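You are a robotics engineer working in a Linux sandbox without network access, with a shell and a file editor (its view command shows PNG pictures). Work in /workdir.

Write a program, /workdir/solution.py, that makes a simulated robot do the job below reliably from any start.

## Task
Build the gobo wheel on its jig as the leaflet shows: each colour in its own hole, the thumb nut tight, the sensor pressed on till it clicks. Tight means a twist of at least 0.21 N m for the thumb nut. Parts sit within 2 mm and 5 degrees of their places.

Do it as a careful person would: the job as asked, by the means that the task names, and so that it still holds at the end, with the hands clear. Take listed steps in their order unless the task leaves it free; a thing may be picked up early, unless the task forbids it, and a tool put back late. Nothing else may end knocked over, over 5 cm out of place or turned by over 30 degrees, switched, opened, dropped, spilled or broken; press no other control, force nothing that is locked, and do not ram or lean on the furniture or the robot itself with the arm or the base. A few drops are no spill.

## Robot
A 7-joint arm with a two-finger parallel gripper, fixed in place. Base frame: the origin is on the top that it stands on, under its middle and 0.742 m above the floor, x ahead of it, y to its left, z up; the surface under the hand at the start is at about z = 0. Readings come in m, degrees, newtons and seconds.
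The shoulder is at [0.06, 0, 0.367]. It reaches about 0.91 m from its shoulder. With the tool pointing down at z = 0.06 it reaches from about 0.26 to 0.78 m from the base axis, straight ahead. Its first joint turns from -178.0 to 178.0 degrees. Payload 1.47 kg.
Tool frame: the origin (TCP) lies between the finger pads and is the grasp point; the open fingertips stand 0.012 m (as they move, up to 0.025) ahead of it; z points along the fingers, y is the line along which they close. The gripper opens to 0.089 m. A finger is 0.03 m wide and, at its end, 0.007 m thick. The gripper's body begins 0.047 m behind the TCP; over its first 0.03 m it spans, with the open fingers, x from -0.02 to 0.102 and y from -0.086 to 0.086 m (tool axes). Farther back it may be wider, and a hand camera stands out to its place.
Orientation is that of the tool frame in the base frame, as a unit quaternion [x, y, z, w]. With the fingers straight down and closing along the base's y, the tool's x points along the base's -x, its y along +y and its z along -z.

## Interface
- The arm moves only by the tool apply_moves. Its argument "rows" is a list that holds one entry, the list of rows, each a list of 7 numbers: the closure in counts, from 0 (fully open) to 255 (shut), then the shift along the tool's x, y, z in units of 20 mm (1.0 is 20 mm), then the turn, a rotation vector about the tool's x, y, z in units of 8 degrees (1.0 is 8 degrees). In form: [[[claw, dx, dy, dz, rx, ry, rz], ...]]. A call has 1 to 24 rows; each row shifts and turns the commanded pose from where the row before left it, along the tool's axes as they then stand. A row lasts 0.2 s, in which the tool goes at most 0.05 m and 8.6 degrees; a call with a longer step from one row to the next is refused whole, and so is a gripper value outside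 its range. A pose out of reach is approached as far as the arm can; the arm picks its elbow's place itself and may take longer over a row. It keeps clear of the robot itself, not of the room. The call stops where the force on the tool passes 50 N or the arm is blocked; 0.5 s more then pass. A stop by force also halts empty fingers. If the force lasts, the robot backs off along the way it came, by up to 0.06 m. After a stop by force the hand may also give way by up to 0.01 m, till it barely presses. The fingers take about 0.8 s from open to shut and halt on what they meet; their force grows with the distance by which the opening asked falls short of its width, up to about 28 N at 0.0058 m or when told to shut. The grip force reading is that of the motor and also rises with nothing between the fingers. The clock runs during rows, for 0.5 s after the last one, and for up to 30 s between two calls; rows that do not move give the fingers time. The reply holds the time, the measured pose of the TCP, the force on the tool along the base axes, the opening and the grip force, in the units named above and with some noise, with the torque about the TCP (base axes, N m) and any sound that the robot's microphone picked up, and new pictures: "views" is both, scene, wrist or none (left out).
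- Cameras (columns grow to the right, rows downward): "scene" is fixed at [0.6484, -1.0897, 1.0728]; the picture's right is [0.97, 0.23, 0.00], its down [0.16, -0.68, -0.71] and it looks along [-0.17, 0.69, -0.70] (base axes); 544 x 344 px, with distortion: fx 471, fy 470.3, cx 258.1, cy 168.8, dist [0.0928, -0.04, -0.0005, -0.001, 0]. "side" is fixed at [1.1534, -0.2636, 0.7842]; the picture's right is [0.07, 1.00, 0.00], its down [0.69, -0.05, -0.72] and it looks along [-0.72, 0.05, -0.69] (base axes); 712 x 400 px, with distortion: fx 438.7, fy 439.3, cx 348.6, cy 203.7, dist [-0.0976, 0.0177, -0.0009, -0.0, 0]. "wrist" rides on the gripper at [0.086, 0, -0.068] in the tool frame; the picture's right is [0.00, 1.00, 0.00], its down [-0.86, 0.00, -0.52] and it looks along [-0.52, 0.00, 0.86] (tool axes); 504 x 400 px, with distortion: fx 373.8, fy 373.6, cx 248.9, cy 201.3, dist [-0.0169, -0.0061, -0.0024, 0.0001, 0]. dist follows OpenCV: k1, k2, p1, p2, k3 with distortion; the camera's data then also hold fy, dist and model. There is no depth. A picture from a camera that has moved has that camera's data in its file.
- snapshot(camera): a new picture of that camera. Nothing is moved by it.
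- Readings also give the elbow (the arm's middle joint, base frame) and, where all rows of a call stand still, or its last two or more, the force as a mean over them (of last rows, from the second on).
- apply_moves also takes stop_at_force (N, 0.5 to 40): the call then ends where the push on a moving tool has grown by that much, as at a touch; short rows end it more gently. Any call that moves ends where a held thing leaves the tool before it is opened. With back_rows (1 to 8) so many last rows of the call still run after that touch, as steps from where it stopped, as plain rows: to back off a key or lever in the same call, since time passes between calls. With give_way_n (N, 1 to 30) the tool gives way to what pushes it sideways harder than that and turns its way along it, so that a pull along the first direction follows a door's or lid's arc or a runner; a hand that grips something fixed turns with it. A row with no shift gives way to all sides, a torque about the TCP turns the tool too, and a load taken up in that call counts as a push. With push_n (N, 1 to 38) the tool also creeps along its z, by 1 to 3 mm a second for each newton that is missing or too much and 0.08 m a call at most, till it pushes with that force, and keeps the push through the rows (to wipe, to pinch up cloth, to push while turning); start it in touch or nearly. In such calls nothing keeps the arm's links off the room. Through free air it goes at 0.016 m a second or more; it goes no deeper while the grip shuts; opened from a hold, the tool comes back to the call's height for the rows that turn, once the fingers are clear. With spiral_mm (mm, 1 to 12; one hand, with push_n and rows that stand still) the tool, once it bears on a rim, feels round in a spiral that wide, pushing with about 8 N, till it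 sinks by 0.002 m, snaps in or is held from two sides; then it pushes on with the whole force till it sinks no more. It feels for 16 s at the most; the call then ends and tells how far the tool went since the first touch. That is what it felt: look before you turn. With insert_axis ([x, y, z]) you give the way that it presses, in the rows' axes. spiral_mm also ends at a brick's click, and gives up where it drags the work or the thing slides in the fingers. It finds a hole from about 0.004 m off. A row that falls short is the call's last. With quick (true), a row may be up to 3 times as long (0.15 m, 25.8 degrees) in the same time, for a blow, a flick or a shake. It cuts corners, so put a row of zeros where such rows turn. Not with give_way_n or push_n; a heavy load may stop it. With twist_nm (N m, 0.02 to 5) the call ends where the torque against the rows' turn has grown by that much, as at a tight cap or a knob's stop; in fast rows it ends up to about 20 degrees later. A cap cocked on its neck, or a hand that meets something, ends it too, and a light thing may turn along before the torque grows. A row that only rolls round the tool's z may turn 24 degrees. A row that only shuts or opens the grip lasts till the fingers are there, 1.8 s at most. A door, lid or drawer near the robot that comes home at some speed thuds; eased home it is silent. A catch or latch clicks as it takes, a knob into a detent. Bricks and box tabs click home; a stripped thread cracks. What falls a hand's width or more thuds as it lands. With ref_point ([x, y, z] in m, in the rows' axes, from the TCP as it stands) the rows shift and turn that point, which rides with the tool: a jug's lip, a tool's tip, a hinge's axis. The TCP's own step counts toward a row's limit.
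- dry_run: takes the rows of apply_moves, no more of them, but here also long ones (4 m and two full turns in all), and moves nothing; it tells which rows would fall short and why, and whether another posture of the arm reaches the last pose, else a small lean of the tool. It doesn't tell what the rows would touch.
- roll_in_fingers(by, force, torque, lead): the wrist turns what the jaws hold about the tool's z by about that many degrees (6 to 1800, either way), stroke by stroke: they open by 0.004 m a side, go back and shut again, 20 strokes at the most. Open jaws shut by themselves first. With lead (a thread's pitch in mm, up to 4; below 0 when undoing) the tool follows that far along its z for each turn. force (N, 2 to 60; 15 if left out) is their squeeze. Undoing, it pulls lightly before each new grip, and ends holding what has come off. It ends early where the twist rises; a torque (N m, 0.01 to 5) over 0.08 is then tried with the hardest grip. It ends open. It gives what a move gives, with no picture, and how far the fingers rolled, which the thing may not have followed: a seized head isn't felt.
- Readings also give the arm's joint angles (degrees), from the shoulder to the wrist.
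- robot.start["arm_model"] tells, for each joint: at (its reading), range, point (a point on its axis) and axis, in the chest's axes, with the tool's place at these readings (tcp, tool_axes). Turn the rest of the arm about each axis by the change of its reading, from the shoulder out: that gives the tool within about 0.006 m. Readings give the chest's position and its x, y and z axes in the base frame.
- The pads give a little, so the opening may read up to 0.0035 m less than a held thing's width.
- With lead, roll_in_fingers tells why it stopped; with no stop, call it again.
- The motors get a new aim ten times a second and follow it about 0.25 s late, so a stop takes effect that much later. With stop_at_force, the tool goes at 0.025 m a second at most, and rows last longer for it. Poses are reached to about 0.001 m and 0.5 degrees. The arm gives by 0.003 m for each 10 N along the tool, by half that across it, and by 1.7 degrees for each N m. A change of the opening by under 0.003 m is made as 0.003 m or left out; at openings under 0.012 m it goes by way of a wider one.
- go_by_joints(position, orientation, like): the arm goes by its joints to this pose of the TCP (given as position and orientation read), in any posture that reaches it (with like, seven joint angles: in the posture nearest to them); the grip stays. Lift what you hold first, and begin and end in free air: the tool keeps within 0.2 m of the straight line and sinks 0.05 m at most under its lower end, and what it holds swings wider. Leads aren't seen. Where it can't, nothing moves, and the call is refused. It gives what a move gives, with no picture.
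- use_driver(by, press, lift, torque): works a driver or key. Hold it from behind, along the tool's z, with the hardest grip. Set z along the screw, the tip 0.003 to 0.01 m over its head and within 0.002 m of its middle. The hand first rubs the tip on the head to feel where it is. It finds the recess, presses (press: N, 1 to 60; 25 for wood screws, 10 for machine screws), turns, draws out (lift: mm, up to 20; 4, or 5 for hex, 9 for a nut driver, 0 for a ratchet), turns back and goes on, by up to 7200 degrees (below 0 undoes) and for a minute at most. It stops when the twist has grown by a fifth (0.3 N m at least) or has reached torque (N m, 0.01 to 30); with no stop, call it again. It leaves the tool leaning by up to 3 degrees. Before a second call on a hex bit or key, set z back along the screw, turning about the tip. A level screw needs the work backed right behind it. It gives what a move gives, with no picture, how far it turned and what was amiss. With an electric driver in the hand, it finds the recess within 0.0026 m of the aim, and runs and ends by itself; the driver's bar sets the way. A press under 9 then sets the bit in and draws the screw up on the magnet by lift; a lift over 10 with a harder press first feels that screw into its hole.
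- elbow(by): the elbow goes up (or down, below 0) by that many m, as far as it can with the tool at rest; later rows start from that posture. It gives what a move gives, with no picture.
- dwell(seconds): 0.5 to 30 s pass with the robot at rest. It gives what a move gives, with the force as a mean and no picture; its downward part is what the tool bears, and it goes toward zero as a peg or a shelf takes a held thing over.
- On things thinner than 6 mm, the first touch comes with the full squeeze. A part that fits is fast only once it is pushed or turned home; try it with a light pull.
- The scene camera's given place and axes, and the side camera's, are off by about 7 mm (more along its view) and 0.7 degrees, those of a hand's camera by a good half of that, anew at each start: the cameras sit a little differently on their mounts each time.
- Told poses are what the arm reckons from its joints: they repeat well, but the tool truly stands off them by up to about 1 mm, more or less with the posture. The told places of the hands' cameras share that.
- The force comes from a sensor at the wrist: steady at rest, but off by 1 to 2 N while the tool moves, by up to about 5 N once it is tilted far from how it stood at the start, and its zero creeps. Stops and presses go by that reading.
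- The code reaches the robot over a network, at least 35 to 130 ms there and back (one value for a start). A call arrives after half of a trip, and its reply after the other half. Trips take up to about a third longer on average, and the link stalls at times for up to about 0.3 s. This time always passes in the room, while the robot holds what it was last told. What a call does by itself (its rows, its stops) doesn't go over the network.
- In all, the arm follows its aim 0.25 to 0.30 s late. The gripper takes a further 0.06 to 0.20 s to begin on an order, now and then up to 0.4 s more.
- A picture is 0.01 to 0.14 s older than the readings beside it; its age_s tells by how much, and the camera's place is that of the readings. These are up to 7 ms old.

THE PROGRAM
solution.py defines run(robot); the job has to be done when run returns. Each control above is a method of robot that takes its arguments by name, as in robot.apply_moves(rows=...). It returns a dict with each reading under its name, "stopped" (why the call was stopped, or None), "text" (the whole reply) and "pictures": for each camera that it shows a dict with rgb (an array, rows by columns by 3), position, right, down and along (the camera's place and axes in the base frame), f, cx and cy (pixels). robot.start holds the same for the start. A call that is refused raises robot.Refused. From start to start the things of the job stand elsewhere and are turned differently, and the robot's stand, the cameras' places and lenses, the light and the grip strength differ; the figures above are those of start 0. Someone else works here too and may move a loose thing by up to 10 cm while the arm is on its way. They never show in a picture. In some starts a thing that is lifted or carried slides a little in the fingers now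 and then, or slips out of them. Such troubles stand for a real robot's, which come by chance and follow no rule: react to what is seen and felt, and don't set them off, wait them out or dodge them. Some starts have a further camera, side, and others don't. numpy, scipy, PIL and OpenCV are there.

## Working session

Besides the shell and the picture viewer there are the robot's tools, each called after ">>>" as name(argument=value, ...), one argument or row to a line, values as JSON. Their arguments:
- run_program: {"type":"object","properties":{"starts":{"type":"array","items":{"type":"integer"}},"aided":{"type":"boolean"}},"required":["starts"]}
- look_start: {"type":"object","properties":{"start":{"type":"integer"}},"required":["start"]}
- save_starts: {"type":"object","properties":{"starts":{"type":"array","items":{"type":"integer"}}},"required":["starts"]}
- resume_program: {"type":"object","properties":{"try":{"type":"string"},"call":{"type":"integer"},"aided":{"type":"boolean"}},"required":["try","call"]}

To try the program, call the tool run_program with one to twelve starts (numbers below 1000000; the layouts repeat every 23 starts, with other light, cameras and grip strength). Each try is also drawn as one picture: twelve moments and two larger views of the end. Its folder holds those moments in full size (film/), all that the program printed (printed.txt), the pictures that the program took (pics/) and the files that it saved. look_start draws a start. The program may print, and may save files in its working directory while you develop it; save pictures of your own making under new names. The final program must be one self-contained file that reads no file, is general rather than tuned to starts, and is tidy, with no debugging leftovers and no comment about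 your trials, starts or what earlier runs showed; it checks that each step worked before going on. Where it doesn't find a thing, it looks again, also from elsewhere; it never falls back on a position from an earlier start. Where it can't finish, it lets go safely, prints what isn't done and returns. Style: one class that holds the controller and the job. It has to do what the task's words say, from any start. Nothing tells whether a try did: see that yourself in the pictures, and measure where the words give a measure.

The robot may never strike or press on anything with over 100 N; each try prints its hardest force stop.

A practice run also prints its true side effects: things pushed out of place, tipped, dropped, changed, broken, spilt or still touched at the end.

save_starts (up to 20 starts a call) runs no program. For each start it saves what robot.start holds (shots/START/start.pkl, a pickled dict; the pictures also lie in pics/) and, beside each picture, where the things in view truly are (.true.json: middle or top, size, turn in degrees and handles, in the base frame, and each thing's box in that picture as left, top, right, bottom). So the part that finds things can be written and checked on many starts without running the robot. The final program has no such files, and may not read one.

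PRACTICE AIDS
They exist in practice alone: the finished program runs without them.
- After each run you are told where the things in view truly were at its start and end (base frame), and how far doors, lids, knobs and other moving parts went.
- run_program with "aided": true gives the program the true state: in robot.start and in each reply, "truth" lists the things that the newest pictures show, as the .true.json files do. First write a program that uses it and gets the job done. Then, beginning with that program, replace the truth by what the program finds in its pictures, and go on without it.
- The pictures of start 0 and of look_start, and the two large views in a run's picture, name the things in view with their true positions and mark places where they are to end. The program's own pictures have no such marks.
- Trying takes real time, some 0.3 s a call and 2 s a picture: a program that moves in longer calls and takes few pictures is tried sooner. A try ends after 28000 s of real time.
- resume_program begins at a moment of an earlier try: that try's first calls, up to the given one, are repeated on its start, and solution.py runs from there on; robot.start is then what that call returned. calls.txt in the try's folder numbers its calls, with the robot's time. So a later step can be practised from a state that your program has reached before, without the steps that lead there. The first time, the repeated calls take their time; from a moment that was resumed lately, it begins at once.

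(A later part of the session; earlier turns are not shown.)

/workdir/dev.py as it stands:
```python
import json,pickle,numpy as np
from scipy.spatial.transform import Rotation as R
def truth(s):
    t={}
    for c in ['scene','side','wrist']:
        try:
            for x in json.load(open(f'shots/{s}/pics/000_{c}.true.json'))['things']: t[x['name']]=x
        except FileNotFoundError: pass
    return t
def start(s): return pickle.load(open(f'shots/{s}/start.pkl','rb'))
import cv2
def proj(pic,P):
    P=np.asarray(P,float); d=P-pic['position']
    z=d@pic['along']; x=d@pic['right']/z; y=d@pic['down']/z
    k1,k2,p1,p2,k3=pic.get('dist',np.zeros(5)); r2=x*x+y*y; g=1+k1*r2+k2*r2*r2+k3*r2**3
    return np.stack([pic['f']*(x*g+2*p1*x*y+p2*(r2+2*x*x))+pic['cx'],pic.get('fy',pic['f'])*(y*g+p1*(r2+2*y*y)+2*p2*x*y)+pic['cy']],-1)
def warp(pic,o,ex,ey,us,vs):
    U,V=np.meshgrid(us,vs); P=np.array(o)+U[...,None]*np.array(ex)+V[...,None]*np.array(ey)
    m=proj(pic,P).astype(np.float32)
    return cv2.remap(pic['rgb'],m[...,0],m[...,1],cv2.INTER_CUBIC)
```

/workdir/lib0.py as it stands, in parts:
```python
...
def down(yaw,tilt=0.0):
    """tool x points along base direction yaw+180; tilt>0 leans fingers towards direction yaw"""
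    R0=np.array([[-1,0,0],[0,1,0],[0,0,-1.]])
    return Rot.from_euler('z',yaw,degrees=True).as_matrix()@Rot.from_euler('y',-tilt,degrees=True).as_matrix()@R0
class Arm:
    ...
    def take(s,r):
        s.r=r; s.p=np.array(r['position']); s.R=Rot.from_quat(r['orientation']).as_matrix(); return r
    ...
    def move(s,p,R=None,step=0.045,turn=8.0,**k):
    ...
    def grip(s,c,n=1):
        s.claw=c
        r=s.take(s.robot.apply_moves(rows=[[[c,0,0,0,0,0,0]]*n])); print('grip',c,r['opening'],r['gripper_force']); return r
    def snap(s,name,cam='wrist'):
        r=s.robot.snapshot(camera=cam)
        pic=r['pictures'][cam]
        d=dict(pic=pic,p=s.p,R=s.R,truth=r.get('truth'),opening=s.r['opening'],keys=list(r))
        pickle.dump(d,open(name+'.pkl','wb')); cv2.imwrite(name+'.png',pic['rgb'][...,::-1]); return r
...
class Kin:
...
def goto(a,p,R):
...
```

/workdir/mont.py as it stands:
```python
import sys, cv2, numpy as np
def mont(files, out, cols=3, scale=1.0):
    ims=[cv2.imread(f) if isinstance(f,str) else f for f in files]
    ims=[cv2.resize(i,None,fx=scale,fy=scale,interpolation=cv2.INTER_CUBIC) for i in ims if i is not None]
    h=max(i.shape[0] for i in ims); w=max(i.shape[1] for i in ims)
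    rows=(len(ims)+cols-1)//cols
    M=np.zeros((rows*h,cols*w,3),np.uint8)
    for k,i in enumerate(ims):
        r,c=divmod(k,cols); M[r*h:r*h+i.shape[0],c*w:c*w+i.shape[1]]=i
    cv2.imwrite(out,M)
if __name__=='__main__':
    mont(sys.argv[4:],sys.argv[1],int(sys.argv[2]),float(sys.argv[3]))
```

View /workdir/v/c.png

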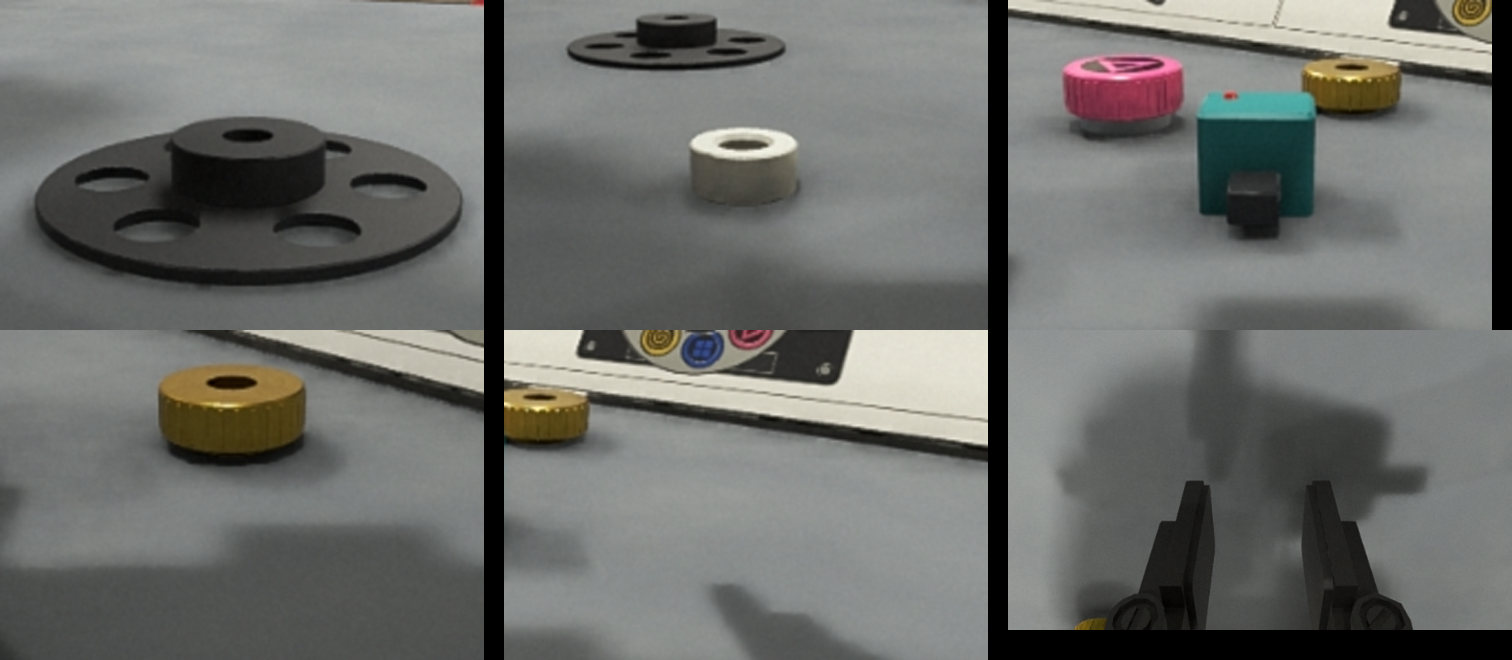

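```bash
cd /workdir; cat > ba0.py <<'E'
from dev import *
from scipy.optimize import least_squares
np.set_printoptions(precision=4,suppress=True)
names=['jig_top']+['jig_%d'%k for k in range(5)]
V=[pickle.load(open(f'runs/004_start0/{n}.pkl','rb')) for n in names]
obs=[dict(A=(394,96),B=(511,242),C=(294,416),D=(176,281),T=(337,290),P=(351,297)),
dict(A=(1103,26),B=(1218,204),C=(950,316),D=(802,235),T=(993,400),P=(1009,326)),
dict(A=(1451,68),B=(1777,12),C=(1759,290),D=(1579,307),T=(1652,394),P=(1679,305)),
dict(B=(126,567),C=(538,692),D=(413,818),T=(327,911),P=(337,808)),
dict(D=(828,612),A=(1202,720),C=(805,778),B=(1080,832),T=(976,920)),
dict(D=(1735,584),C=(1437,630),A=(1735,826),T=(1618,917),P=(1591,836))]
def corr(pic,x):
    M=np.stack([pic['right'],pic['down'],pic['along']],1); M2=M@R.from_rotvec(x[3:6]).as_matrix()
    p=dict(pic); p['position']=pic['position']+M@x[:3]; p['right'],p['down'],p['along']=M2.T; return p
keys='ABCDTP'
def res(x):
    out=[]
    for k,(v,o) in enumerate(zip(V,obs)):
        pic=corr(v['pic'],x)
        for n,uv in o.items():
            uv=(np.array(uv)-[655*(k%3),520*(k//3)]+.5)/1.3-.5
            i=keys.index(n); out+=list(proj(pic,x[6+3*i:9+3*i])-uv)
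    return np.array(out)
s=least_squares(res,np.r_[np.zeros(6),np.tile([.41,-.09,.02],6)],x_scale=.01)
X=s.x[:6]
if __name__=='__main__':
    print(s.x[:3]*1000,np.degrees(s.x[3:6]),np.sqrt(np.mean(s.fun**2))); print(s.fun.round(1))
    P=s.x[6:].reshape(-1,3); print(P)
    ex=(P[0]+P[1]-P[2]-P[3]); ex[2]=0; ex/=np.linalg.norm(ex); ey=np.array([-ex[1],ex[0],0]); print(np.degrees(np.arctan2(ex[1],ex[0])))
    print(((P-P[4])@np.array([ex,ey]).T)*1000)
    for v in V:
        pic=v['pic']; print(v['R'].T@(pic['position']-v['p']), v['R'].T@pic['along'],v['R'].T@pic['right'])
E
python3 ba0.py
```

```text
[-1.4317 -0.5749  0.195 ] [ 0.2706 -0.0708  0.1296] 0.4656935827307382
[-0.4  0.2  0.1  0.   0.5  1.   0.2 -0.3  0.2 -0.8  0.5  0.3  0.7  0.8
  0.1  0.5  0.4  0.6 -0.1  0.5  0.4  0.5  0.4  0.2 -1.3 -0.4  0.  -0.3
 -0.   0.1 -0.4  0.2 -0.5  0.2 -0.4  0.4  0.1  0.2 -0.1  0.   0.4 -0.8
  0.1 -0.7 -0.   0.   0.  -0.2 -1.2 -0.   0.  -0.4 -0.1 -0.6 -0.8  0.1
  0.   0.2  0.7 -0.3  0.6 -0.8 -0.  -0.   0.3 -0.7]
[[ 0.52   -0.1359  0.0097]
 [ 0.4232 -0.2167  0.0102]
 [ 0.3002 -0.0688  0.0096]
 [ 0.3972  0.0117  0.0097]
 [ 0.4051 -0.096   0.1092]
 [ 0.3943 -0.1053  0.0667]]
-50.264865823180784
[[104.1914  62.9299]
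 [104.399  -63.23  ]
 [-87.9836 -63.1659]
 [-87.9002  62.8658]
 [  0.       0.    ]
 [  0.2679 -14.1833]]
[ 0.0872  0.0012 -0.0687] [-0.5177  0.0029  0.8554] [ 0.0008  1.     -0.003 ]
[ 0.087   0.0009 -0.0686] [-0.5169  0.0013  0.856 ] [-0.0003  1.     -0.0017]
[ 0.0867  0.001  -0.0686] [-0.5154  0.0021  0.8569] [ 0.0005  0.9999 -0.0021]
[ 0.0873  0.001  -0.069 ] [-0.5169  0.0015  0.856 ] [0.003  1.     0.0001]
[ 0.0867  0.0017 -0.0685] [-0.5188 -0.0018  0.8549] [-0.0011  1.0001  0.0013]
[ 0.0867  0.0014 -0.0687] [-0.517  -0.0015  0.856 ] [-0.0011  0.9999  0.001 ]
```

```bash
cd /workdir; cat >> dev.py <<'E'
def gridwarp(pic,o,ex,ey,u0,u1,v0,v1,res=0.0002,step=10):
    us=np.arange(u0,u1,res); vs=np.arange(v1,v0,-res)
    im=warp(pic,o,ex,ey,us,vs)[...,::-1].copy()
    ov=im.copy()
    for u in range(int(np.ceil(u0*1000/step))*step,int(u1*1000),step):
        x=int(round((u/1000-u0)/res)); cv2.line(ov,(x,0),(x,len(vs)),(0,255,0),1); cv2.putText(im,str(u),(x+1,10),0,.35,(0,0,255))
    for v in range(int(np.ceil(v0*1000/step))*step,int(v1*1000),step):
        y=int(round((v1-v/1000)/res)); cv2.line(ov,(0,y),(len(us),y),(0,255,0),1); cv2.putText(im,str(v),(1,y-1),0,.35,(0,0,255))
    return cv2.addWeighted(im,.75,ov,.25,0)
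E
python3 - <<'E'
from ba0 import *
from mont import mont
yaw=np.radians(-50.26); ex=np.array([np.cos(yaw),np.sin(yaw),0]); ey=np.array([-ex[1],ex[0],0]); ez=np.array([0,0,1.]); o=np.array([.4051,-.096,0])
P=[corr(v['pic'],X) for v in V]
ims=[gridwarp(P[3],o,ex,ez,-.04,.115,.03,.12),gridwarp(P[2],o,ey,ez,-.04,.04,.03,.12),gridwarp(P[0],o+ez*.057,ex,ey,-.04,.115,-.045,.045),gridwarp(P[4],o,ex,ez,-.04,.115,.03,.12)]
mont(ims,'v/a.png',2,1)
E
```

```text
(no output)
```

View /workdir/v/a.png

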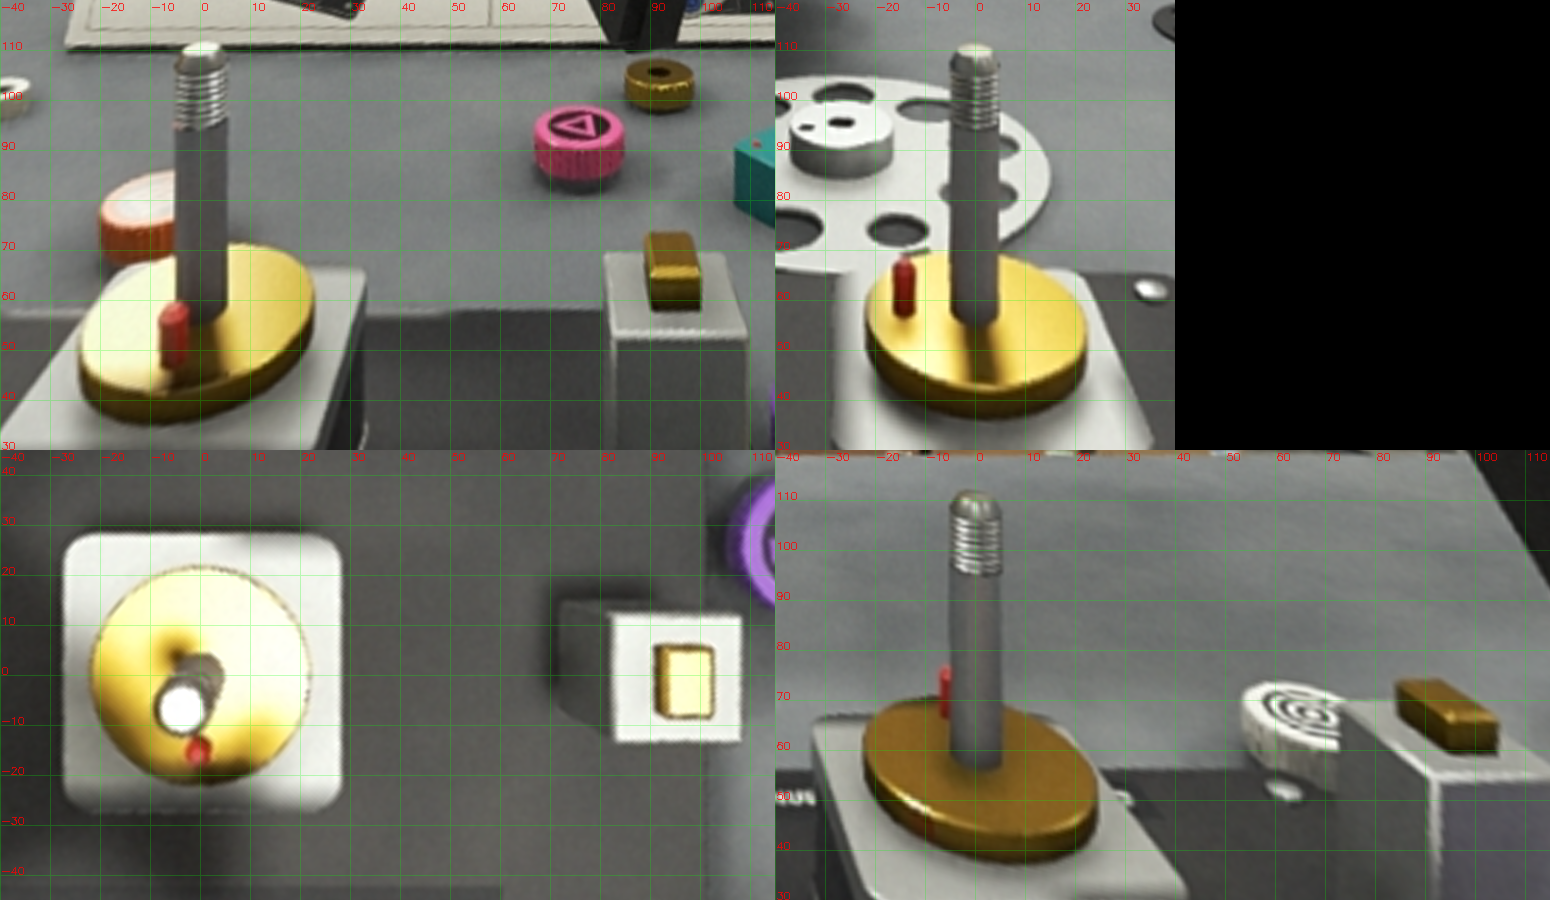

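```bash
cd /workdir; python3 - <<'E'
from ba0 import *
from mont import mont
b=corr(pickle.load(open('runs/004_start0/base.pkl','rb'))['pic'],X)
j=corr(V[1]['pic'],X)
ex,ey,ez=np.eye(3)
ims=[gridwarp(b,[0,0,.1],ey,-ex,-.25,.25,-.25,.25,res=.0008,step=50),gridwarp(start(0)['pictures']['side'],[0,0,.1],ey,-ex,-.25,.25,-.25,.25,res=.0008,step=50),gridwarp(start(9)['pictures']['scene'],[0,0,.1],ey,-ex,-.25,.25,-.25,.25,res=.0008,step=50),
gridwarp(b,[.14,0,0],ey,ez,-.25,.25,-.05,.2,res=.0008,step=50),gridwarp(j,[.14,0,0],ey,ez,-.25,.25,-.05,.2,res=.0008,step=50),gridwarp(start(19)['pictures']['scene'],[0,0,.1],ey,-ex,-.25,.25,-.25,.25,res=.0008,step=50)]
mont(ims,'v/a.png',3,1)
E
```

```text
(no output)
```

View /workdir/v/a.png

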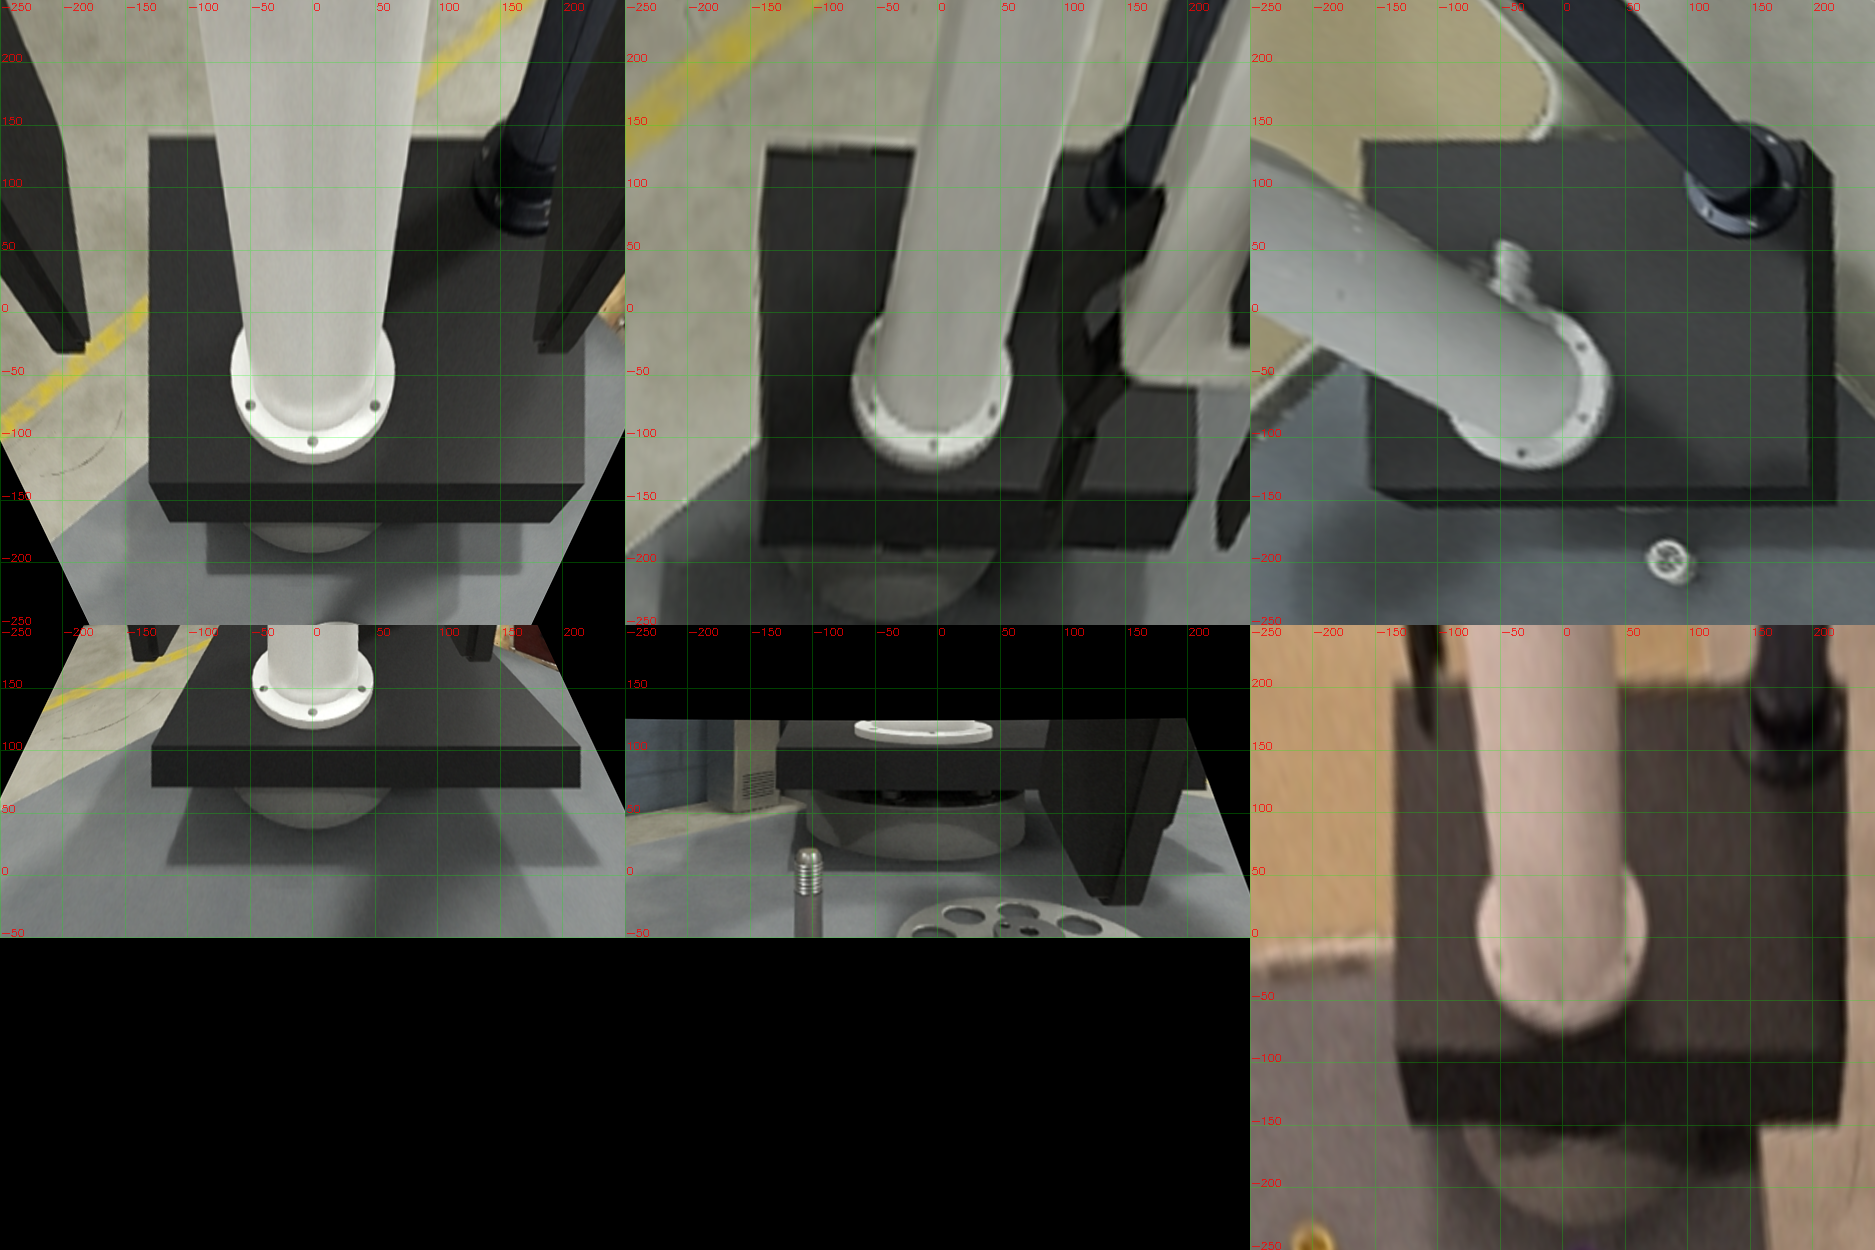

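```bash
cd /workdir; cat > meas.py <<'E'
from ba0 import *
from mont import mont
def samp(img,uv):
    sh=uv.shape[:-1]; m=uv.reshape(-1,sh[-1],2).astype(np.float32)
    return cv2.remap(img,m[...,0],m[...,1],cv2.INTER_LINEAR,borderMode=cv2.BORDER_REPLICATE).reshape(*sh,-1)
def circ(c,r,n=48,a0=0,a1=360):
    a=np.radians(np.linspace(a0,a1,n,endpoint=False)); e=np.c_[np.cos(a),np.sin(a),0*a]
    return np.array(c)+r*e,np.c_[-e[:,1],e[:,0],0*a]
def seg(a,b,n=10):
    a=np.array(a,float);b=np.array(b,float); t=np.linspace(.15,.85,n)[:,None]
    return a+(b-a)*t,np.tile((b-a)/np.linalg.norm(b-a),(n,1))
def rect(x0,x1,y0,y1,z,n=10):
    c=[(x0,y0,z),(x1,y0,z),(x1,y1,z),(x0,y1,z)]
    return [seg(c[i],c[(i+1)%4],n) for i in range(4)]
def cat(L): return np.vstack([l[0] for l in L]),np.vstack([l[1] for l in L])
def fit(pics,model,x,rngs=(5,3,2,2),prior=None,out=None):
    x=np.array(x,float); x0=x.copy()
    for rg in rngs:
        O=[]
        for k,p in enumerate(pics):
            P,T=model(x,k); uv=proj(p,P); t=proj(p,P+T*1e-4)-uv; t/=np.linalg.norm(t,axis=1)[:,None]; n=np.c_[t[:,1],-t[:,0]]
            s=np.arange(-rg-1,rg+1.01,.25)
            pr=samp(cv2.GaussianBlur(p['rgb'].astype(np.float32),(0,0),.6),uv[:,None]+n[:,None]*s[None,:,None])
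            g=np.linalg.norm(pr[:,8:]-pr[:,:-8],axis=2); i=g.argmax(1); ok=(g.max(1)>8)&(i>0)&(i<g.shape[1]-1)&(uv>2).all(1)&(uv<[501,397]).all(1)
            O.append((uv+n*s[4:-4][i][:,None],n,ok))
        def res(y): return np.r_[np.concatenate([((proj(p,model(y,k)[0])-o[0])*o[1]).sum(1)*o[2] for k,(p,o) in enumerate(zip(pics,O))]),(y-x0)*.05]
        r=least_squares(res,x,loss='cauchy',f_scale=.5); x=r.x
    print(np.round(x,2),'med',np.median(np.abs(r.fun)).round(2))
    if out is not None:
        for k,p in enumerate(pics):
            uv=proj(p,model(x,k)[0]); lo=np.maximum(uv.min(0).astype(int)-12,0); hi=uv.max(0).astype(int)+12
            sc=380/max(hi-lo); im=cv2.resize(p['rgb'][lo[1]:hi[1],lo[0]:hi[0],::-1],None,fx=sc,fy=sc,interpolation=cv2.INTER_CUBIC)
            for u in ((uv-lo+.5)*sc-.5).round().astype(int): cv2.circle(im,tuple(map(int,u)),1,(0,255,0),-1)
            out.append(im)
    return x
def place(L,x,y,yaw):
    P,T=cat(L); M=R.from_euler('z',yaw,degrees=True).as_matrix(); return (P@M.T+[x,y,0])/1000,T@M.T
def ld(f): return corr(pickle.load(open(f,'rb'))['pic'],X)
if __name__=='__main__':
    out=[]
    J=[corr(v['pic'],X) for v in V]
    fit(J,lambda x,k:place([circ((0,0,x[3]),x[4])]+rect(x[5]-x[6],x[5]+x[6],-x[7],x[7],x[8])+rect(-x[9],x[9],-x[9],x[9],x[10]),*x[:3]),[405.1,-96,-50.3,58.5,21.5,92,12,12,62,28,52])
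    fit(J[:1]+J[3:5],lambda x,k:place(rect(x[0]-x[1],x[0]+x[1],-x[2],x[2],x[3]),405.1,-96,-50.26),[92,5,7,68],rngs=(2,2),out=out)
    fit(J[:1]+J[3:5],lambda x,k:place(rect(x[0],x[1],-x[2],x[2],8),405.1,-96,-50.26),[-99,115,74],out=out)
    C=[ld('runs/004_start0/carrier_top.pkl'),J[1]]
    def carr(x,k):
        L=[circ((0,0,x[3]),x[4]),circ((0,0,16),x[5]),circ((0,0,16),x[6],16),circ((0,-x[7],16),x[8],12)]
        for i in range(9): L.append(circ((x[9]*np.cos(i*2*np.pi/9),x[9]*np.sin(i*2*np.pi/9),x[3]),x[10] if i else x[11],24))
        return place(L,*x[:3])
    fit(C[:1],carr,[268,29,-31,4,77.5,19.5,5.4,14,3.2,56,13.5,10.5],out=out)
    D=[ld('runs/004_start0/disc_top.pkl'),ld('runs/005_start0/disc_150.pkl')]
    def disc(x,k):
        L=[circ((0,0,x[3]),x[4]),circ((0,0,x[9]),x[5]),circ((0,0,x[9]),x[6],16)]
        for i in range(6): L.append(circ((x[7]*np.cos(i*np.pi/3),x[7]*np.sin(i*np.pi/3),x[3]),x[8],24))
        return place(L,*x[:3])
    fit(D,disc,[334,280,-65,2.5,43,15.5,5.2,29,7.5,13],out=out)
    fit([ld('runs/004_start0/collar_top.pkl')],lambda x,k:place([circ((0,0,10),x[2]),circ((0,0,10),x[3])],*x[:2],0),[462,169,10.5,5.2],out=out)
    fit([ld('runs/004_start0/nut_top.pkl')],lambda x,k:place([circ((0,0,13),x[2]),circ((0,0,13),x[3])],*x[:2],0),[652,-44,14.5,5.2],out=out)
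    fit([ld('runs/004_start0/gobo_top.pkl')],lambda x,k:place([circ((0,0,18),x[2]),circ((0,0,18),x[3])],*x[:2],0),[456,21,16,11.5],out=out)
    fit([ld('runs/004_start0/sensor_top.pkl')],lambda x,k:place(rect(x[3],x[4],-x[5],x[5],21)+rect(x[6],x[3],-x[7],x[7],10),*x[:3]),[606,-127,77,-4,16,12,-16,4.5],out=out)
    mont(out,'v/a.png',5,1)
E
python3 meas.py
```

```text
[405.01 -96.33 -50.14  57.98  21.93  93.87  12.62  12.44  61.59  28.51
  49.83] med 0.28
[92.55  5.24  7.38 69.36] med 0.06
[-99.82 116.58  74.95] med 0.25
[268.01  29.43 -31.43   3.65  77.88  19.39   5.46  14.11   3.21  55.95
  13.9   10.56] med 0.24
[334.06 279.91 -65.15   2.99  43.55  15.46   5.29  28.85   7.62  13.03] med 0.25
[462.5  168.31  10.93   5.16] med 0.08
[651.92 -43.69  14.71   5.26] med 0.02
[456.19  20.67  16.3   11.88] med 0.22
[ 607.15 -126.8    75.98   -3.39   15.84   11.63  -15.97    4.32] med 0.24
```

View /workdir/v/a.png

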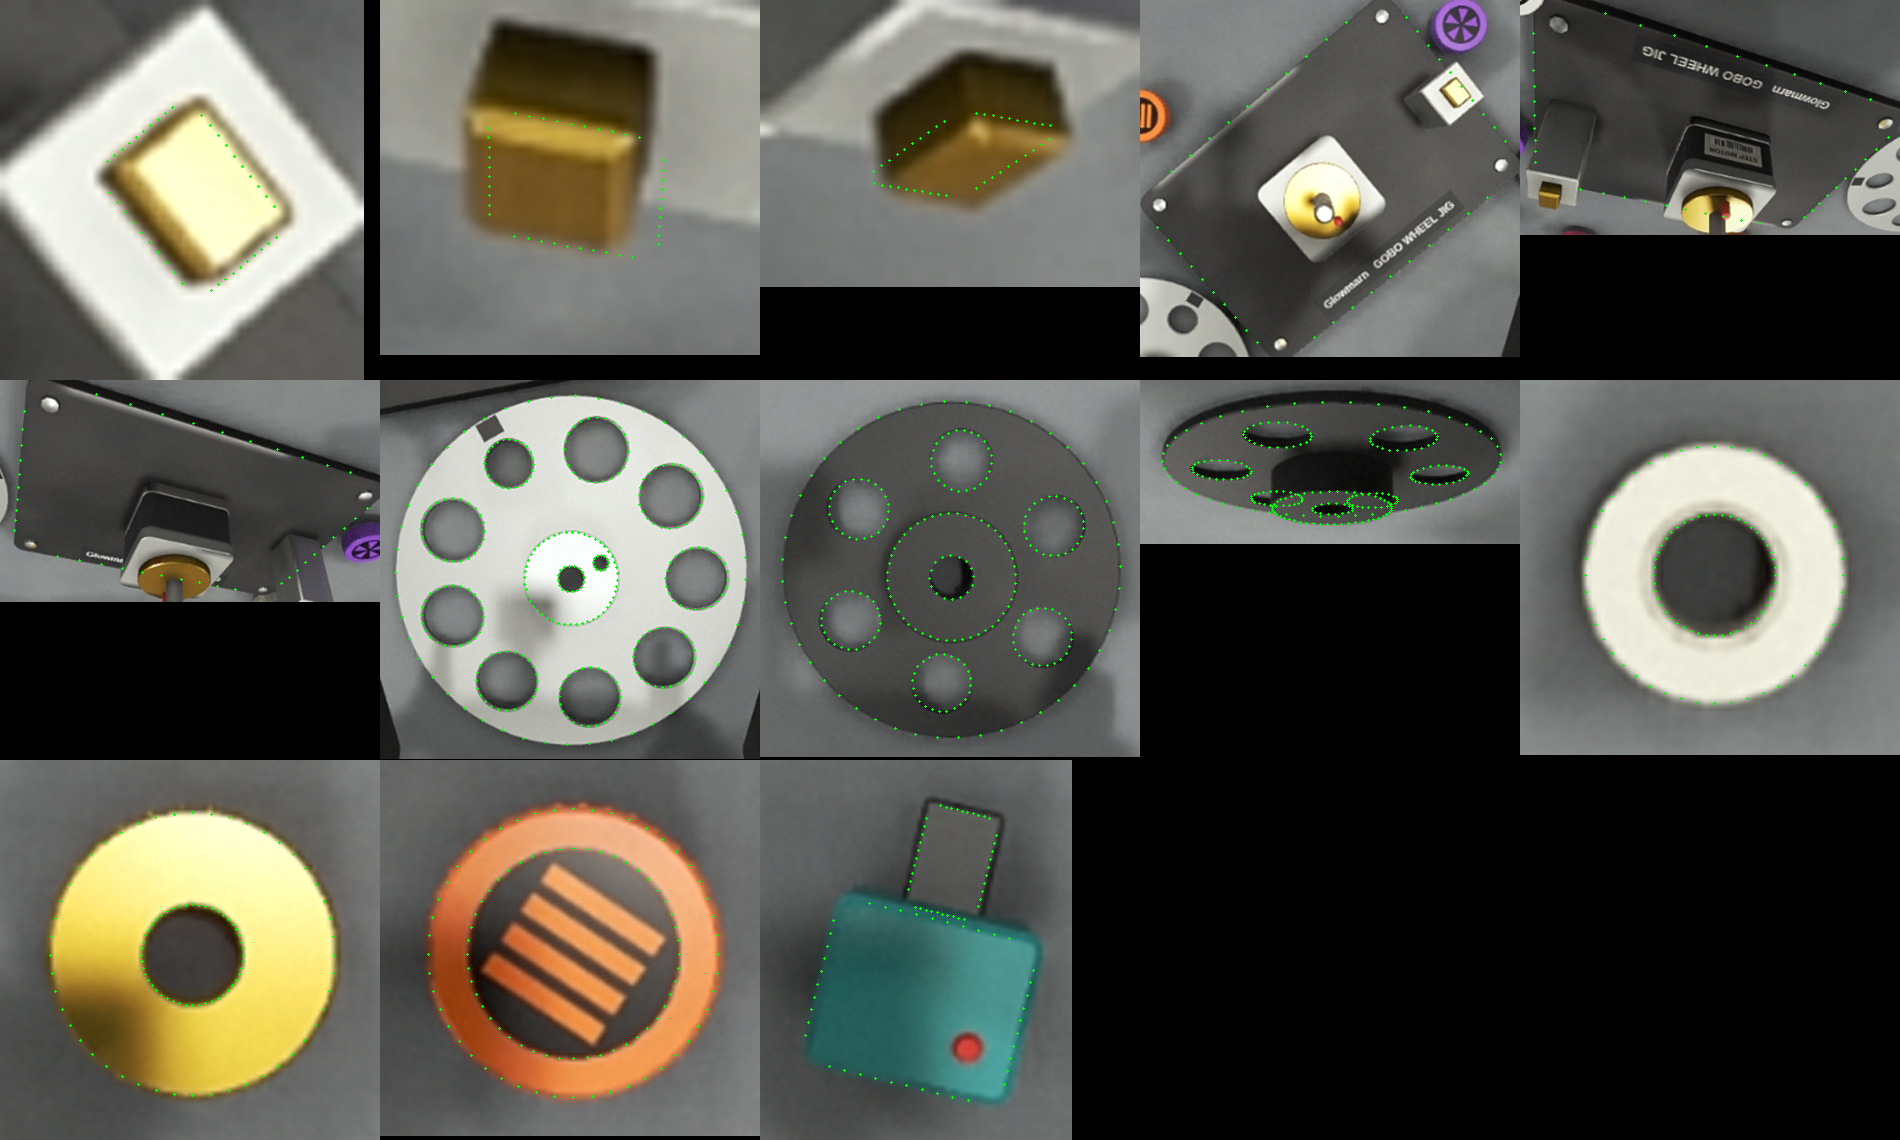

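```bash
cd /workdir; cat >> lib0.py <<'E'
def fine(a,p,R=None,n=2):
    R=a.R if R is None else R
    for i in range(n): a.move(p,R)
def claw(w): return int(round(np.interp(w,[0,.0161,.0229,.0299,.0367,.0469,.068,.0889],[255,210,190,170,150,120,60,0])))
def still(a,n=2,**k):
    r=a.take(a.robot.apply_moves(rows=[[[a.claw,0,0,0,0,0,0]]*n],**k)); print('still',k,a.p,r['contact_force'],r['moment'],r['opening'],r['gripper_force'],r['stopped'],[l for l in r['text'].split('\n') if l.split(':')[0] not in ('time_s','position','orientation','contact_force','moment','opening','gripper_force','joint angles','elbow','chest position','chest axes')]); return r
def tr(a,n):
    r=a.robot.snapshot(camera='scene'); print('TRUE',[t for t in r['truth'] if t['name']==n])
E
cat lib0.py > solution.py; cat >> solution.py <<'E'
J=np.array([.4050,-.0962,0]); JY=-50.2
def run(robot):
    a=Arm(robot); a.k=Kin(robot.start)
    T={t['name']:t for t in robot.start['truth']}
    goto(a,[.35,0,.25],down(180))
    c=np.array([.268,.0294,0]); Z=np.array([0,0,1.])
    a.grip(claw(.06))
    a.move(c+Z*.08,down(180))
    for i in range(4): still(a,1)
    for i in range(3): a.move(c+Z*.08,down(180))
    for i in range(3): a.move(a.p+[.0003,0,0])
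    fine(a,c+Z*.0305,down(180))
    a.grip(255); a.snap('carr_g')
    a.move(c+Z*.16); a.snap('carr_h')
    R=down(180+JY+31.4)
    fine(a,J+Z*.15,R); a.snap('carr_over')
    a.move(J+Z*.083,R,stop_at_force=5,step=.005); still(a); a.snap('carr_in')
    a.grip(claw(.055)); a.move(J+Z*.17); a.snap('carr_done'); tr(a,'gobo carrier')
    for i,n in ((1,'red gobo'),(2,'white gobo')):
        c=np.array(T[n]['centre'])*[1,1,0]
        y=150 if i==1 else 130
        a.move(c+Z*.17,down(y)); a.grip(claw(.05)); fine(a,c+Z*.033,down(y)); a.grip(255); a.snap('gobo_g%d'%i)
        a.move(c+Z*.17); a.snap('gobo_h%d'%i)
        an=JY+40*i; h=J+.056*np.array([np.cos(np.radians(an)),np.sin(np.radians(an)),0])
        R=down(an+90); a.move(h+Z*.17,R)
        fine(a,h+Z*.11+[.002*(i-1),0,0],R); a.snap('gobo_over%d'%i)
        a.move(a.p-Z*.025,R,stop_at_force=4,step=.005); still(a); a.snap('gobo_in%d'%i)
        if i==2: still(a,2,push_n=8,spiral_mm=4)
        a.grip(claw(.042)); a.move(h+Z*.17); a.snap('gobo_done%d'%i); tr(a,n)
E
```

```text
(no output)
```

>>> run_program(
  starts=[0],
  aided=true,
)

```text
start 0: the program ran to its end; ended at 83 s after 68 calls; force stops 1, the hardest at 68 N; side effects: none; picture: runs/006_start0/film.png
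truly, at the start (base frame, m): gobo carrier middle [0.268, 0.029, 0.008], turned -31.0 degrees; red gobo middle [0.485, -0.337, 0.009], turned -42.0 degrees; white gobo middle [0.421, -0.245, 0.009], turned 4.0 degrees; green gobo middle [0.706, -0.456, 0.009], turned 45.0 degrees; orange gobo middle [0.456, 0.021, 0.009], turned 86.0 degrees; purple gobo middle [0.513, -0.185, 0.009], turned 138.0 degrees; yellow gobo middle [0.528, -0.386, 0.009], turned 161.0 degrees; blue gobo middle [0.603, -0.249, 0.009], turned 101.0 degrees; pink gobo middle [0.581, -0.054, 0.009], turned 133.0 degrees; retaining disc middle [0.334, 0.28, 0.007], turned -65.0 degrees; nylon collar middle [0.462, 0.169, 0.005], turned 64.0 degrees; thumb nut middle [0.652, -0.044, 0.007], turned 11.0 degrees; index sensor middle [0.606, -0.127, 0.011], turned 77.0 degrees; leaflet middle [0.716, 0.114, 0.133], turned -49.0 degrees
truly, at the end (base frame, m): gobo carrier middle [0.279, 0.083, 0.008], turned -31.0 degrees; red gobo middle [0.475, -0.108, 0.025], turned -97.0 degrees; white gobo middle [0.458, -0.068, 0.017], turned -1.0 degrees; green gobo middle [0.706, -0.456, 0.009], turned 45.0 degrees; orange gobo middle [0.456, 0.021, 0.009], turned 86.0 degrees; purple gobo middle [0.513, -0.185, 0.009], turned 138.0 degrees; yellow gobo middle [0.528, -0.386, 0.009], turned 161.0 degrees; blue gobo middle [0.603, -0.249, 0.009], turned 101.0 degrees; pink gobo middle [0.581, -0.054, 0.009], turned 133.0 degrees; retaining disc middle [0.334, 0.28, 0.007], turned -65.0 degrees; nylon collar middle [0.462, 0.169, 0.005], turned 64.0 degrees; thumb nut middle [0.652, -0.044, 0.007], turned 11.0 degrees; index sensor middle [0.606, -0.127, 0.011], turned 77.0 degrees; leaflet middle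 [0.716, 0.114, 0.133], turned -49.0 degrees
-310.0]", 'stops so far: 1, the hardest at 68 N']
grip 134 0.0425 0.0
move [ 0.4601 -0.1061  0.17  ] err [-0.515   0.8167 -0.3   ] rot 0.16 q [-23.0, 5.2, 8.2, 140.2, -1.5, 34.6, 86.3] F [0.7, 0.0, 0.2]
TRUE [{'name': 'red gobo', 'centre': [0.475, -0.108, 0.025], 'size': [0.032, 0.032, 0.018], 'yaw': -97.0, 'tilt': 90, 'foot_top_z': [0.008, 0.041]}]
move [ 0.421 -0.245  0.17 ] err [ 0.6 -1.2 -0.8] rot 0.27 q [-37.0, 9.2, 2.7, 134.9, -0.6, 36.3, 16.0] F [-0.1, 0.2, 0.0]
grip 111 0.0504 0.1
move [ 0.421 -0.245  0.033] err [ 0.6 -0.6  0.3] rot 0.05 q [-37.2, 31.2, 2.3, 133.6, -4.4, 15.3, 19.0] F [0.7, 0.2, -0.3]
move [ 0.421 -0.245  0.033] err [-0.1  0.7  0.2] rot 0.05 q [-37.1, 31.2, 2.3, 133.9, -4.4, 15.0, 19.1] F [0.0, 0.0, 0.0]
grip 255 0.0323 27.7
move [ 0.421 -0.245  0.17 ] err [-0.3  0.  -0.3] rot 0.19 q [-38.2, 8.8, 4.0, 135.4, -1.0, 35.8, 16.4] F [-0.2, 0.1, -0.2]
move [ 0.4536 -0.0684  0.17  ] err [ 0.8051 -0.9305 -0.9   ] rot 0.26 q [-22.9, 3.2, 12.9, 143.0, -1.5, 33.8, 51.6] F [-0.2, -0.3, -0.4]
move [ 0.4556 -0.0684  0.11  ] err [-0.6949  1.0695  1.1   ] rot 0.26 q [-22.0, 13.2, 11.4, 143.5, -5.8, 23.6, 54.7] F [0.0, -0.1, -0.2]
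move [ 0.4556 -0.0684  0.11  ] err [ 0.7051 -0.0305 -0.2   ] rot 0.36 q [-21.6, 13.6, 10.9, 143.3, -6.9, 23.3, 55.6] F [-0.2, 0.2, -0.3]
move [ 0.4563 -0.0684  0.0848] err [ 0.   0.  -0.2] rot 0.33 q [-23.4, 18.5, 11.8, 142.6, -10.3, 19.6, 57.9] F [-0.2, -0.2, -0.3]
still {} [ 0.4559 -0.0685  0.0846] [0.0, -0.2, -0.3] [0.04, -0.01, 0.0] 0.0317 27.2 None ['mean force: [-0.14, -0.11, -0.17]', "joints allow a turn about the tool's z of: [170.0, -270.0]", 'stops so far: 1, the hardest at 68 N']
still {'push_n': 8, 'spiral_mm': 4} [ 0.4602 -0.0656  0.0423] [0.0, 0.2, 0.6] [0.05, -0.03, -0.02] 0.0317 28.2 stopped in row 2: it sank and bears again, or is held from two sides; the commanded pose is now the measured one ['mean force: [1.52, 0.91, 5.72]', "joints allow a turn about the tool's z of: [160.0, -280.0]", 'the tool went since the first touch: [0.0029, 0.0026, -0.0299]', 'stops so far: 1, the hardest at 68 N', 'stopped in row 2: it sank and bears again, or is held from two sides; the commanded pose is now the measured one']
grip 134 0.0407 0.0
move [ 0.4536 -0.0684  0.17  ] err [-3.8949 -1.6305  0.    ] rot 0.49 q [-15.7, 6.1, 7.5, 137.5, -8.2, 43.3, 59.7] F [0.1, -0.1, -0.1]
TRUE [{'name': 'white gobo', 'centre': [0.458, -0.068, 0.017], 'size': [0.032, 0.032, 0.018], 'yaw': -1.0, 'tilt': 0, 'foot_top_z': [0.008, 0.026]}]
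```

```bash
cd /workdir/runs/006_start0; head -42 printed.txt | cut -c1-230; python3 ../../mont.py ../../v/a.png 4 0.9 carr_g.png carr_over.png gobo_g1.png gobo_h1.png
```

```text
goto [0.35 0.   0.25] err [-0.1 -0.4 -0.2] rot 0.34 q [0.0, -30.8, -0.1, 158.7, 0.0, 51.9, 0.0] want [  0. -31.   0. 158.   0.  52.   0.] 0.0 None 3.6
grip 83 0.0601 0.0
move [0.268  0.0294 0.08  ] err [-0.9 -0.2  0.5] rot 0.26 q [5.5, -4.3, 4.1, 179.9, 4.4, 4.6, 5.4] F [0.1, -0.3, -0.2]
still {} [0.267  0.0292 0.0804] [0.1, 0.0, -0.1] [0.0, 0.01, -0.01] 0.0601 0.1 None ['mean force: [0.15, -0.03, -0.12]', "joints allow a turn about the tool's z of: [110.0, -200.0]"]
still {} [0.2672 0.0292 0.0805] [0.1, -0.1, -0.1] [0.01, 0.01, -0.01] 0.0601 0.0 None ['mean force: [0.16, 0.0, -0.11]', "joints allow a turn about the tool's z of: [110.0, -200.0]"]
still {} [0.2672 0.0292 0.0805] [0.0, -0.1, -0.1] [0.02, 0.0, -0.01] 0.0601 0.0 None ['mean force: [0.14, -0.04, -0.05]', "joints allow a turn about the tool's z of: [110.0, -200.0]"]
still {} [0.2672 0.0292 0.0805] [0.1, -0.1, -0.1] [0.02, 0.02, -0.01] 0.0601 0.1 None ['mean force: [0.14, -0.04, -0.05]', "joints allow a turn about the tool's z of: [110.0, -200.0]"]
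move [0.268  0.0294 0.08  ] err [0.1 0.1 0.5] rot 0.47 q [5.7, -4.2, 3.9, 179.8, 4.4, 4.5, 4.9] F [0.1, -0.1, 0.0]
move [0.268  0.0294 0.08  ] err [ 0.2  0.2 -0.4] rot 0.47 q [1.6, -3.7, 7.2, 179.8, 0.3, 4.0, 8.7] F [0.2, 0.0, 0.0]
move [0.268  0.0294 0.08  ] err [ 0.1 -0.1  0.6] rot 0.16 q [5.9, -4.1, 3.8, 179.8, 4.6, 4.3, 5.2] F [0.0, 0.0, 0.0]
move [0.2684 0.0293 0.0806] err [-0.8 -0.1 -0.1] rot 0.11 q [5.8, -4.1, 3.9, 179.8, 4.5, 4.4, 5.3] F [0.0, 0.0, -0.3]
move [0.2679 0.0292 0.0805] err [ 0.7  0.3 -0.1] rot 0.0 q [5.7, -3.9, 3.9, 179.6, 4.4, 4.4, 5.4] F [0.0, 0.0, -0.1]
move [0.2689 0.0295 0.0804] err [-0.3  0.   0. ] rot 0.0 q [5.7, -3.9, 3.9, 179.6, 4.4, 4.4, 5.4] F [0.0, -0.1, -0.1]
move [0.268  0.0294 0.0305] err [0.  3.  3.7] rot 1.15 q [-13.2, 20.0, 31.0, 173.9, 38.8, -14.8, -22.0] F [-4.5, 6.3, 16.4]
move [0.268  0.0294 0.0305] err [0.2 1.2 3.5] rot 1.31 q [-13.5, 20.1, 30.6, 173.9, 38.2, -14.8, -22.6] F [-7.0, 12.1, 28.8]
grip 255 0.0284 0.1
move [0.268  0.0294 0.16  ] err [-1.2  0.6  0.3] rot 0.78 q [-7.5, -39.9, 23.9, 179.7, 25.6, 39.9, -10.2] F [0.1, 0.4, 0.1]
move [ 0.405  -0.0962  0.15  ] err [ 0.5  0.8 -0.3] rot 0.28 q [-36.7, -0.4, 21.3, 151.8, 0.0, 28.6, 3.3] F [0.0, 0.1, 0.2]
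move [ 0.405  -0.0962  0.15  ] err [0.5 0.5 0.8] rot 0.52 q [-36.7, -0.5, 21.2, 151.6, 1.0, 29.2, 2.8] F [-0.1, -0.1, -0.2]
STOPPED stopped in row 5: the force on the tool changed by as much as was asked; the commanded pose now lies on the row's line, as far along as the tool got
move [ 0.405  -0.0962  0.083 ] err [ 0.  -0.7 51.4] rot 0.52 q [-36.8, 2.9, 20.6, 151.8, -1.7, 25.9, 4.4] F [-0.1, -0.1, -0.2]
still {} [ 0.405  -0.0968  0.1343] [-0.1, -0.2, 0.2] [0.01, -0.01, 0.0] 0.0 23.0 None ['mean force: [-0.07, -0.17, 0.28]', "joints allow a turn about the tool's z of: [170.0, -180.0]", 'stops so far: 1, the hardest at 68 N']
grip 97 0.0548 0.1
move [ 0.405  -0.0962  0.17  ] err [0.4 0.9 0.5] rot 0.16 q [-36.0, -4.4, 20.9, 151.2, 2.8, 32.9, 1.3] F [-0.1, -0.2, 0.0]
TRUE [{'name': 'gobo carrier', 'centre': [0.279, 0.083, 0.008], 'size': [0.155, 0.155, 0.016], 'yaw': -31.0, 'tilt': 0, 'foot_top_z': [0.0, 0.016]}]
move [ 0.485 -0.337  0.17 ] err [-0.5 -1.2 -0.9] rot 0.37 q [-45.5, 25.7, 7.5, 110.5, -4.2, 44.1, -5.5] F [0.2, -0.1, 0.1]
grip 111 0.0508 0.1
move [ 0.485 -0.337  0.033] err [-0.3 -0.4 -0.4] rot 0.57 q [-44.2, 43.2, 5.7, 108.8, -8.6, 28.7, -2.8] F [0.4, -0.1, 0.0]
move [ 0.485 -0.337  0.033] err [ 0.7 -0.1 -0.1] rot 0.35 q [-44.5, 43.2, 5.9, 109.0, -8.2, 28.2, -2.7] F [0.0, -0.1, -0.3]
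grip 255 0.0328 28.1
move [ 0.485 -0.337  0.17 ] err [ 0.1 -0.2  0.5] rot 0.0 q [-45.6, 25.4, 7.7, 110.9, -4.8, 43.8, -4.9] F [-0.2, -0.1, -0.3]
move [ 0.4601 -0.1061  0.17  ] err [-0.615  -0.0833  0.1   ] rot 0.34 q [-21.0, 5.2, 6.0, 140.1, -0.6, 34.8, 85.4] F [0.1, 0.0, 0.2]
move [ 0.4601 -0.1061  0.11  ] err [-0.015   0.4167 -0.7   ] rot 0.22 q [-22.9, 15.1, 7.5, 140.8, -4.9, 24.3, 89.3] F [-0.4, 0.1, -0.2]
move [ 0.4601 -0.1061  0.11  ] err [-0.015  -0.6833  0.8   ] rot 0.37 q [-22.9, 14.9, 7.4, 140.7, -4.9, 24.5, 89.3] F [-0.2, -0.2, -0.3]
move [ 0.4601 -0.1068  0.0858] err [ 0.1 -0.1 -0.4] rot 0.25 q [-22.0, 19.4, 6.3, 140.2, -6.4, 20.6, 89.8] F [0.0, -0.1, -0.3]
still {} [ 0.4603 -0.1068  0.0857] [-0.2, -0.1, -0.5] [0.02, -0.02, 0.0] 0.0323 28.2 None ['mean force: [-0.05, -0.11, -0.37]', "joints allow a turn about the tool's z of: [140.0, -310.0]", 'stops so far: 1, the hardest at 68 N']
grip 134 0.0425 0.0
move [ 0.4601 -0.1061  0.17  ] err [-0.515   0.8167 -0.3   ] rot 0.16 q [-23.0, 5.2, 8.2, 140.2, -1.5, 34.6, 86.3] F [0.7, 0.0, 0.2]
TRUE [{'name': 'red gobo', 'centre': [0.475, -0.108, 0.025], 'size': [0.032, 0.032, 0.018], 'yaw': -97.0, 'tilt': 90, 'foot_top_z': [0.008, 0.041]}]
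move [ 0.421 -0.245  0.17 ] err [ 0.6 -1.2 -0.8] rot 0.27 q [-37.0, 9.2, 2.7, 134.9, -0.6, 36.3, 16.0] F [-0.1, 0.2, 0.0]
grip 111 0.0504 0.1
move [ 0.421 -0.245  0.033] err [ 0.6 -0.6  0.3] rot 0.05 q [-37.2, 31.2, 2.3, 133.6, -4.4, 15.3, 19.0] F [0.7, 0.2, -0.3]
```

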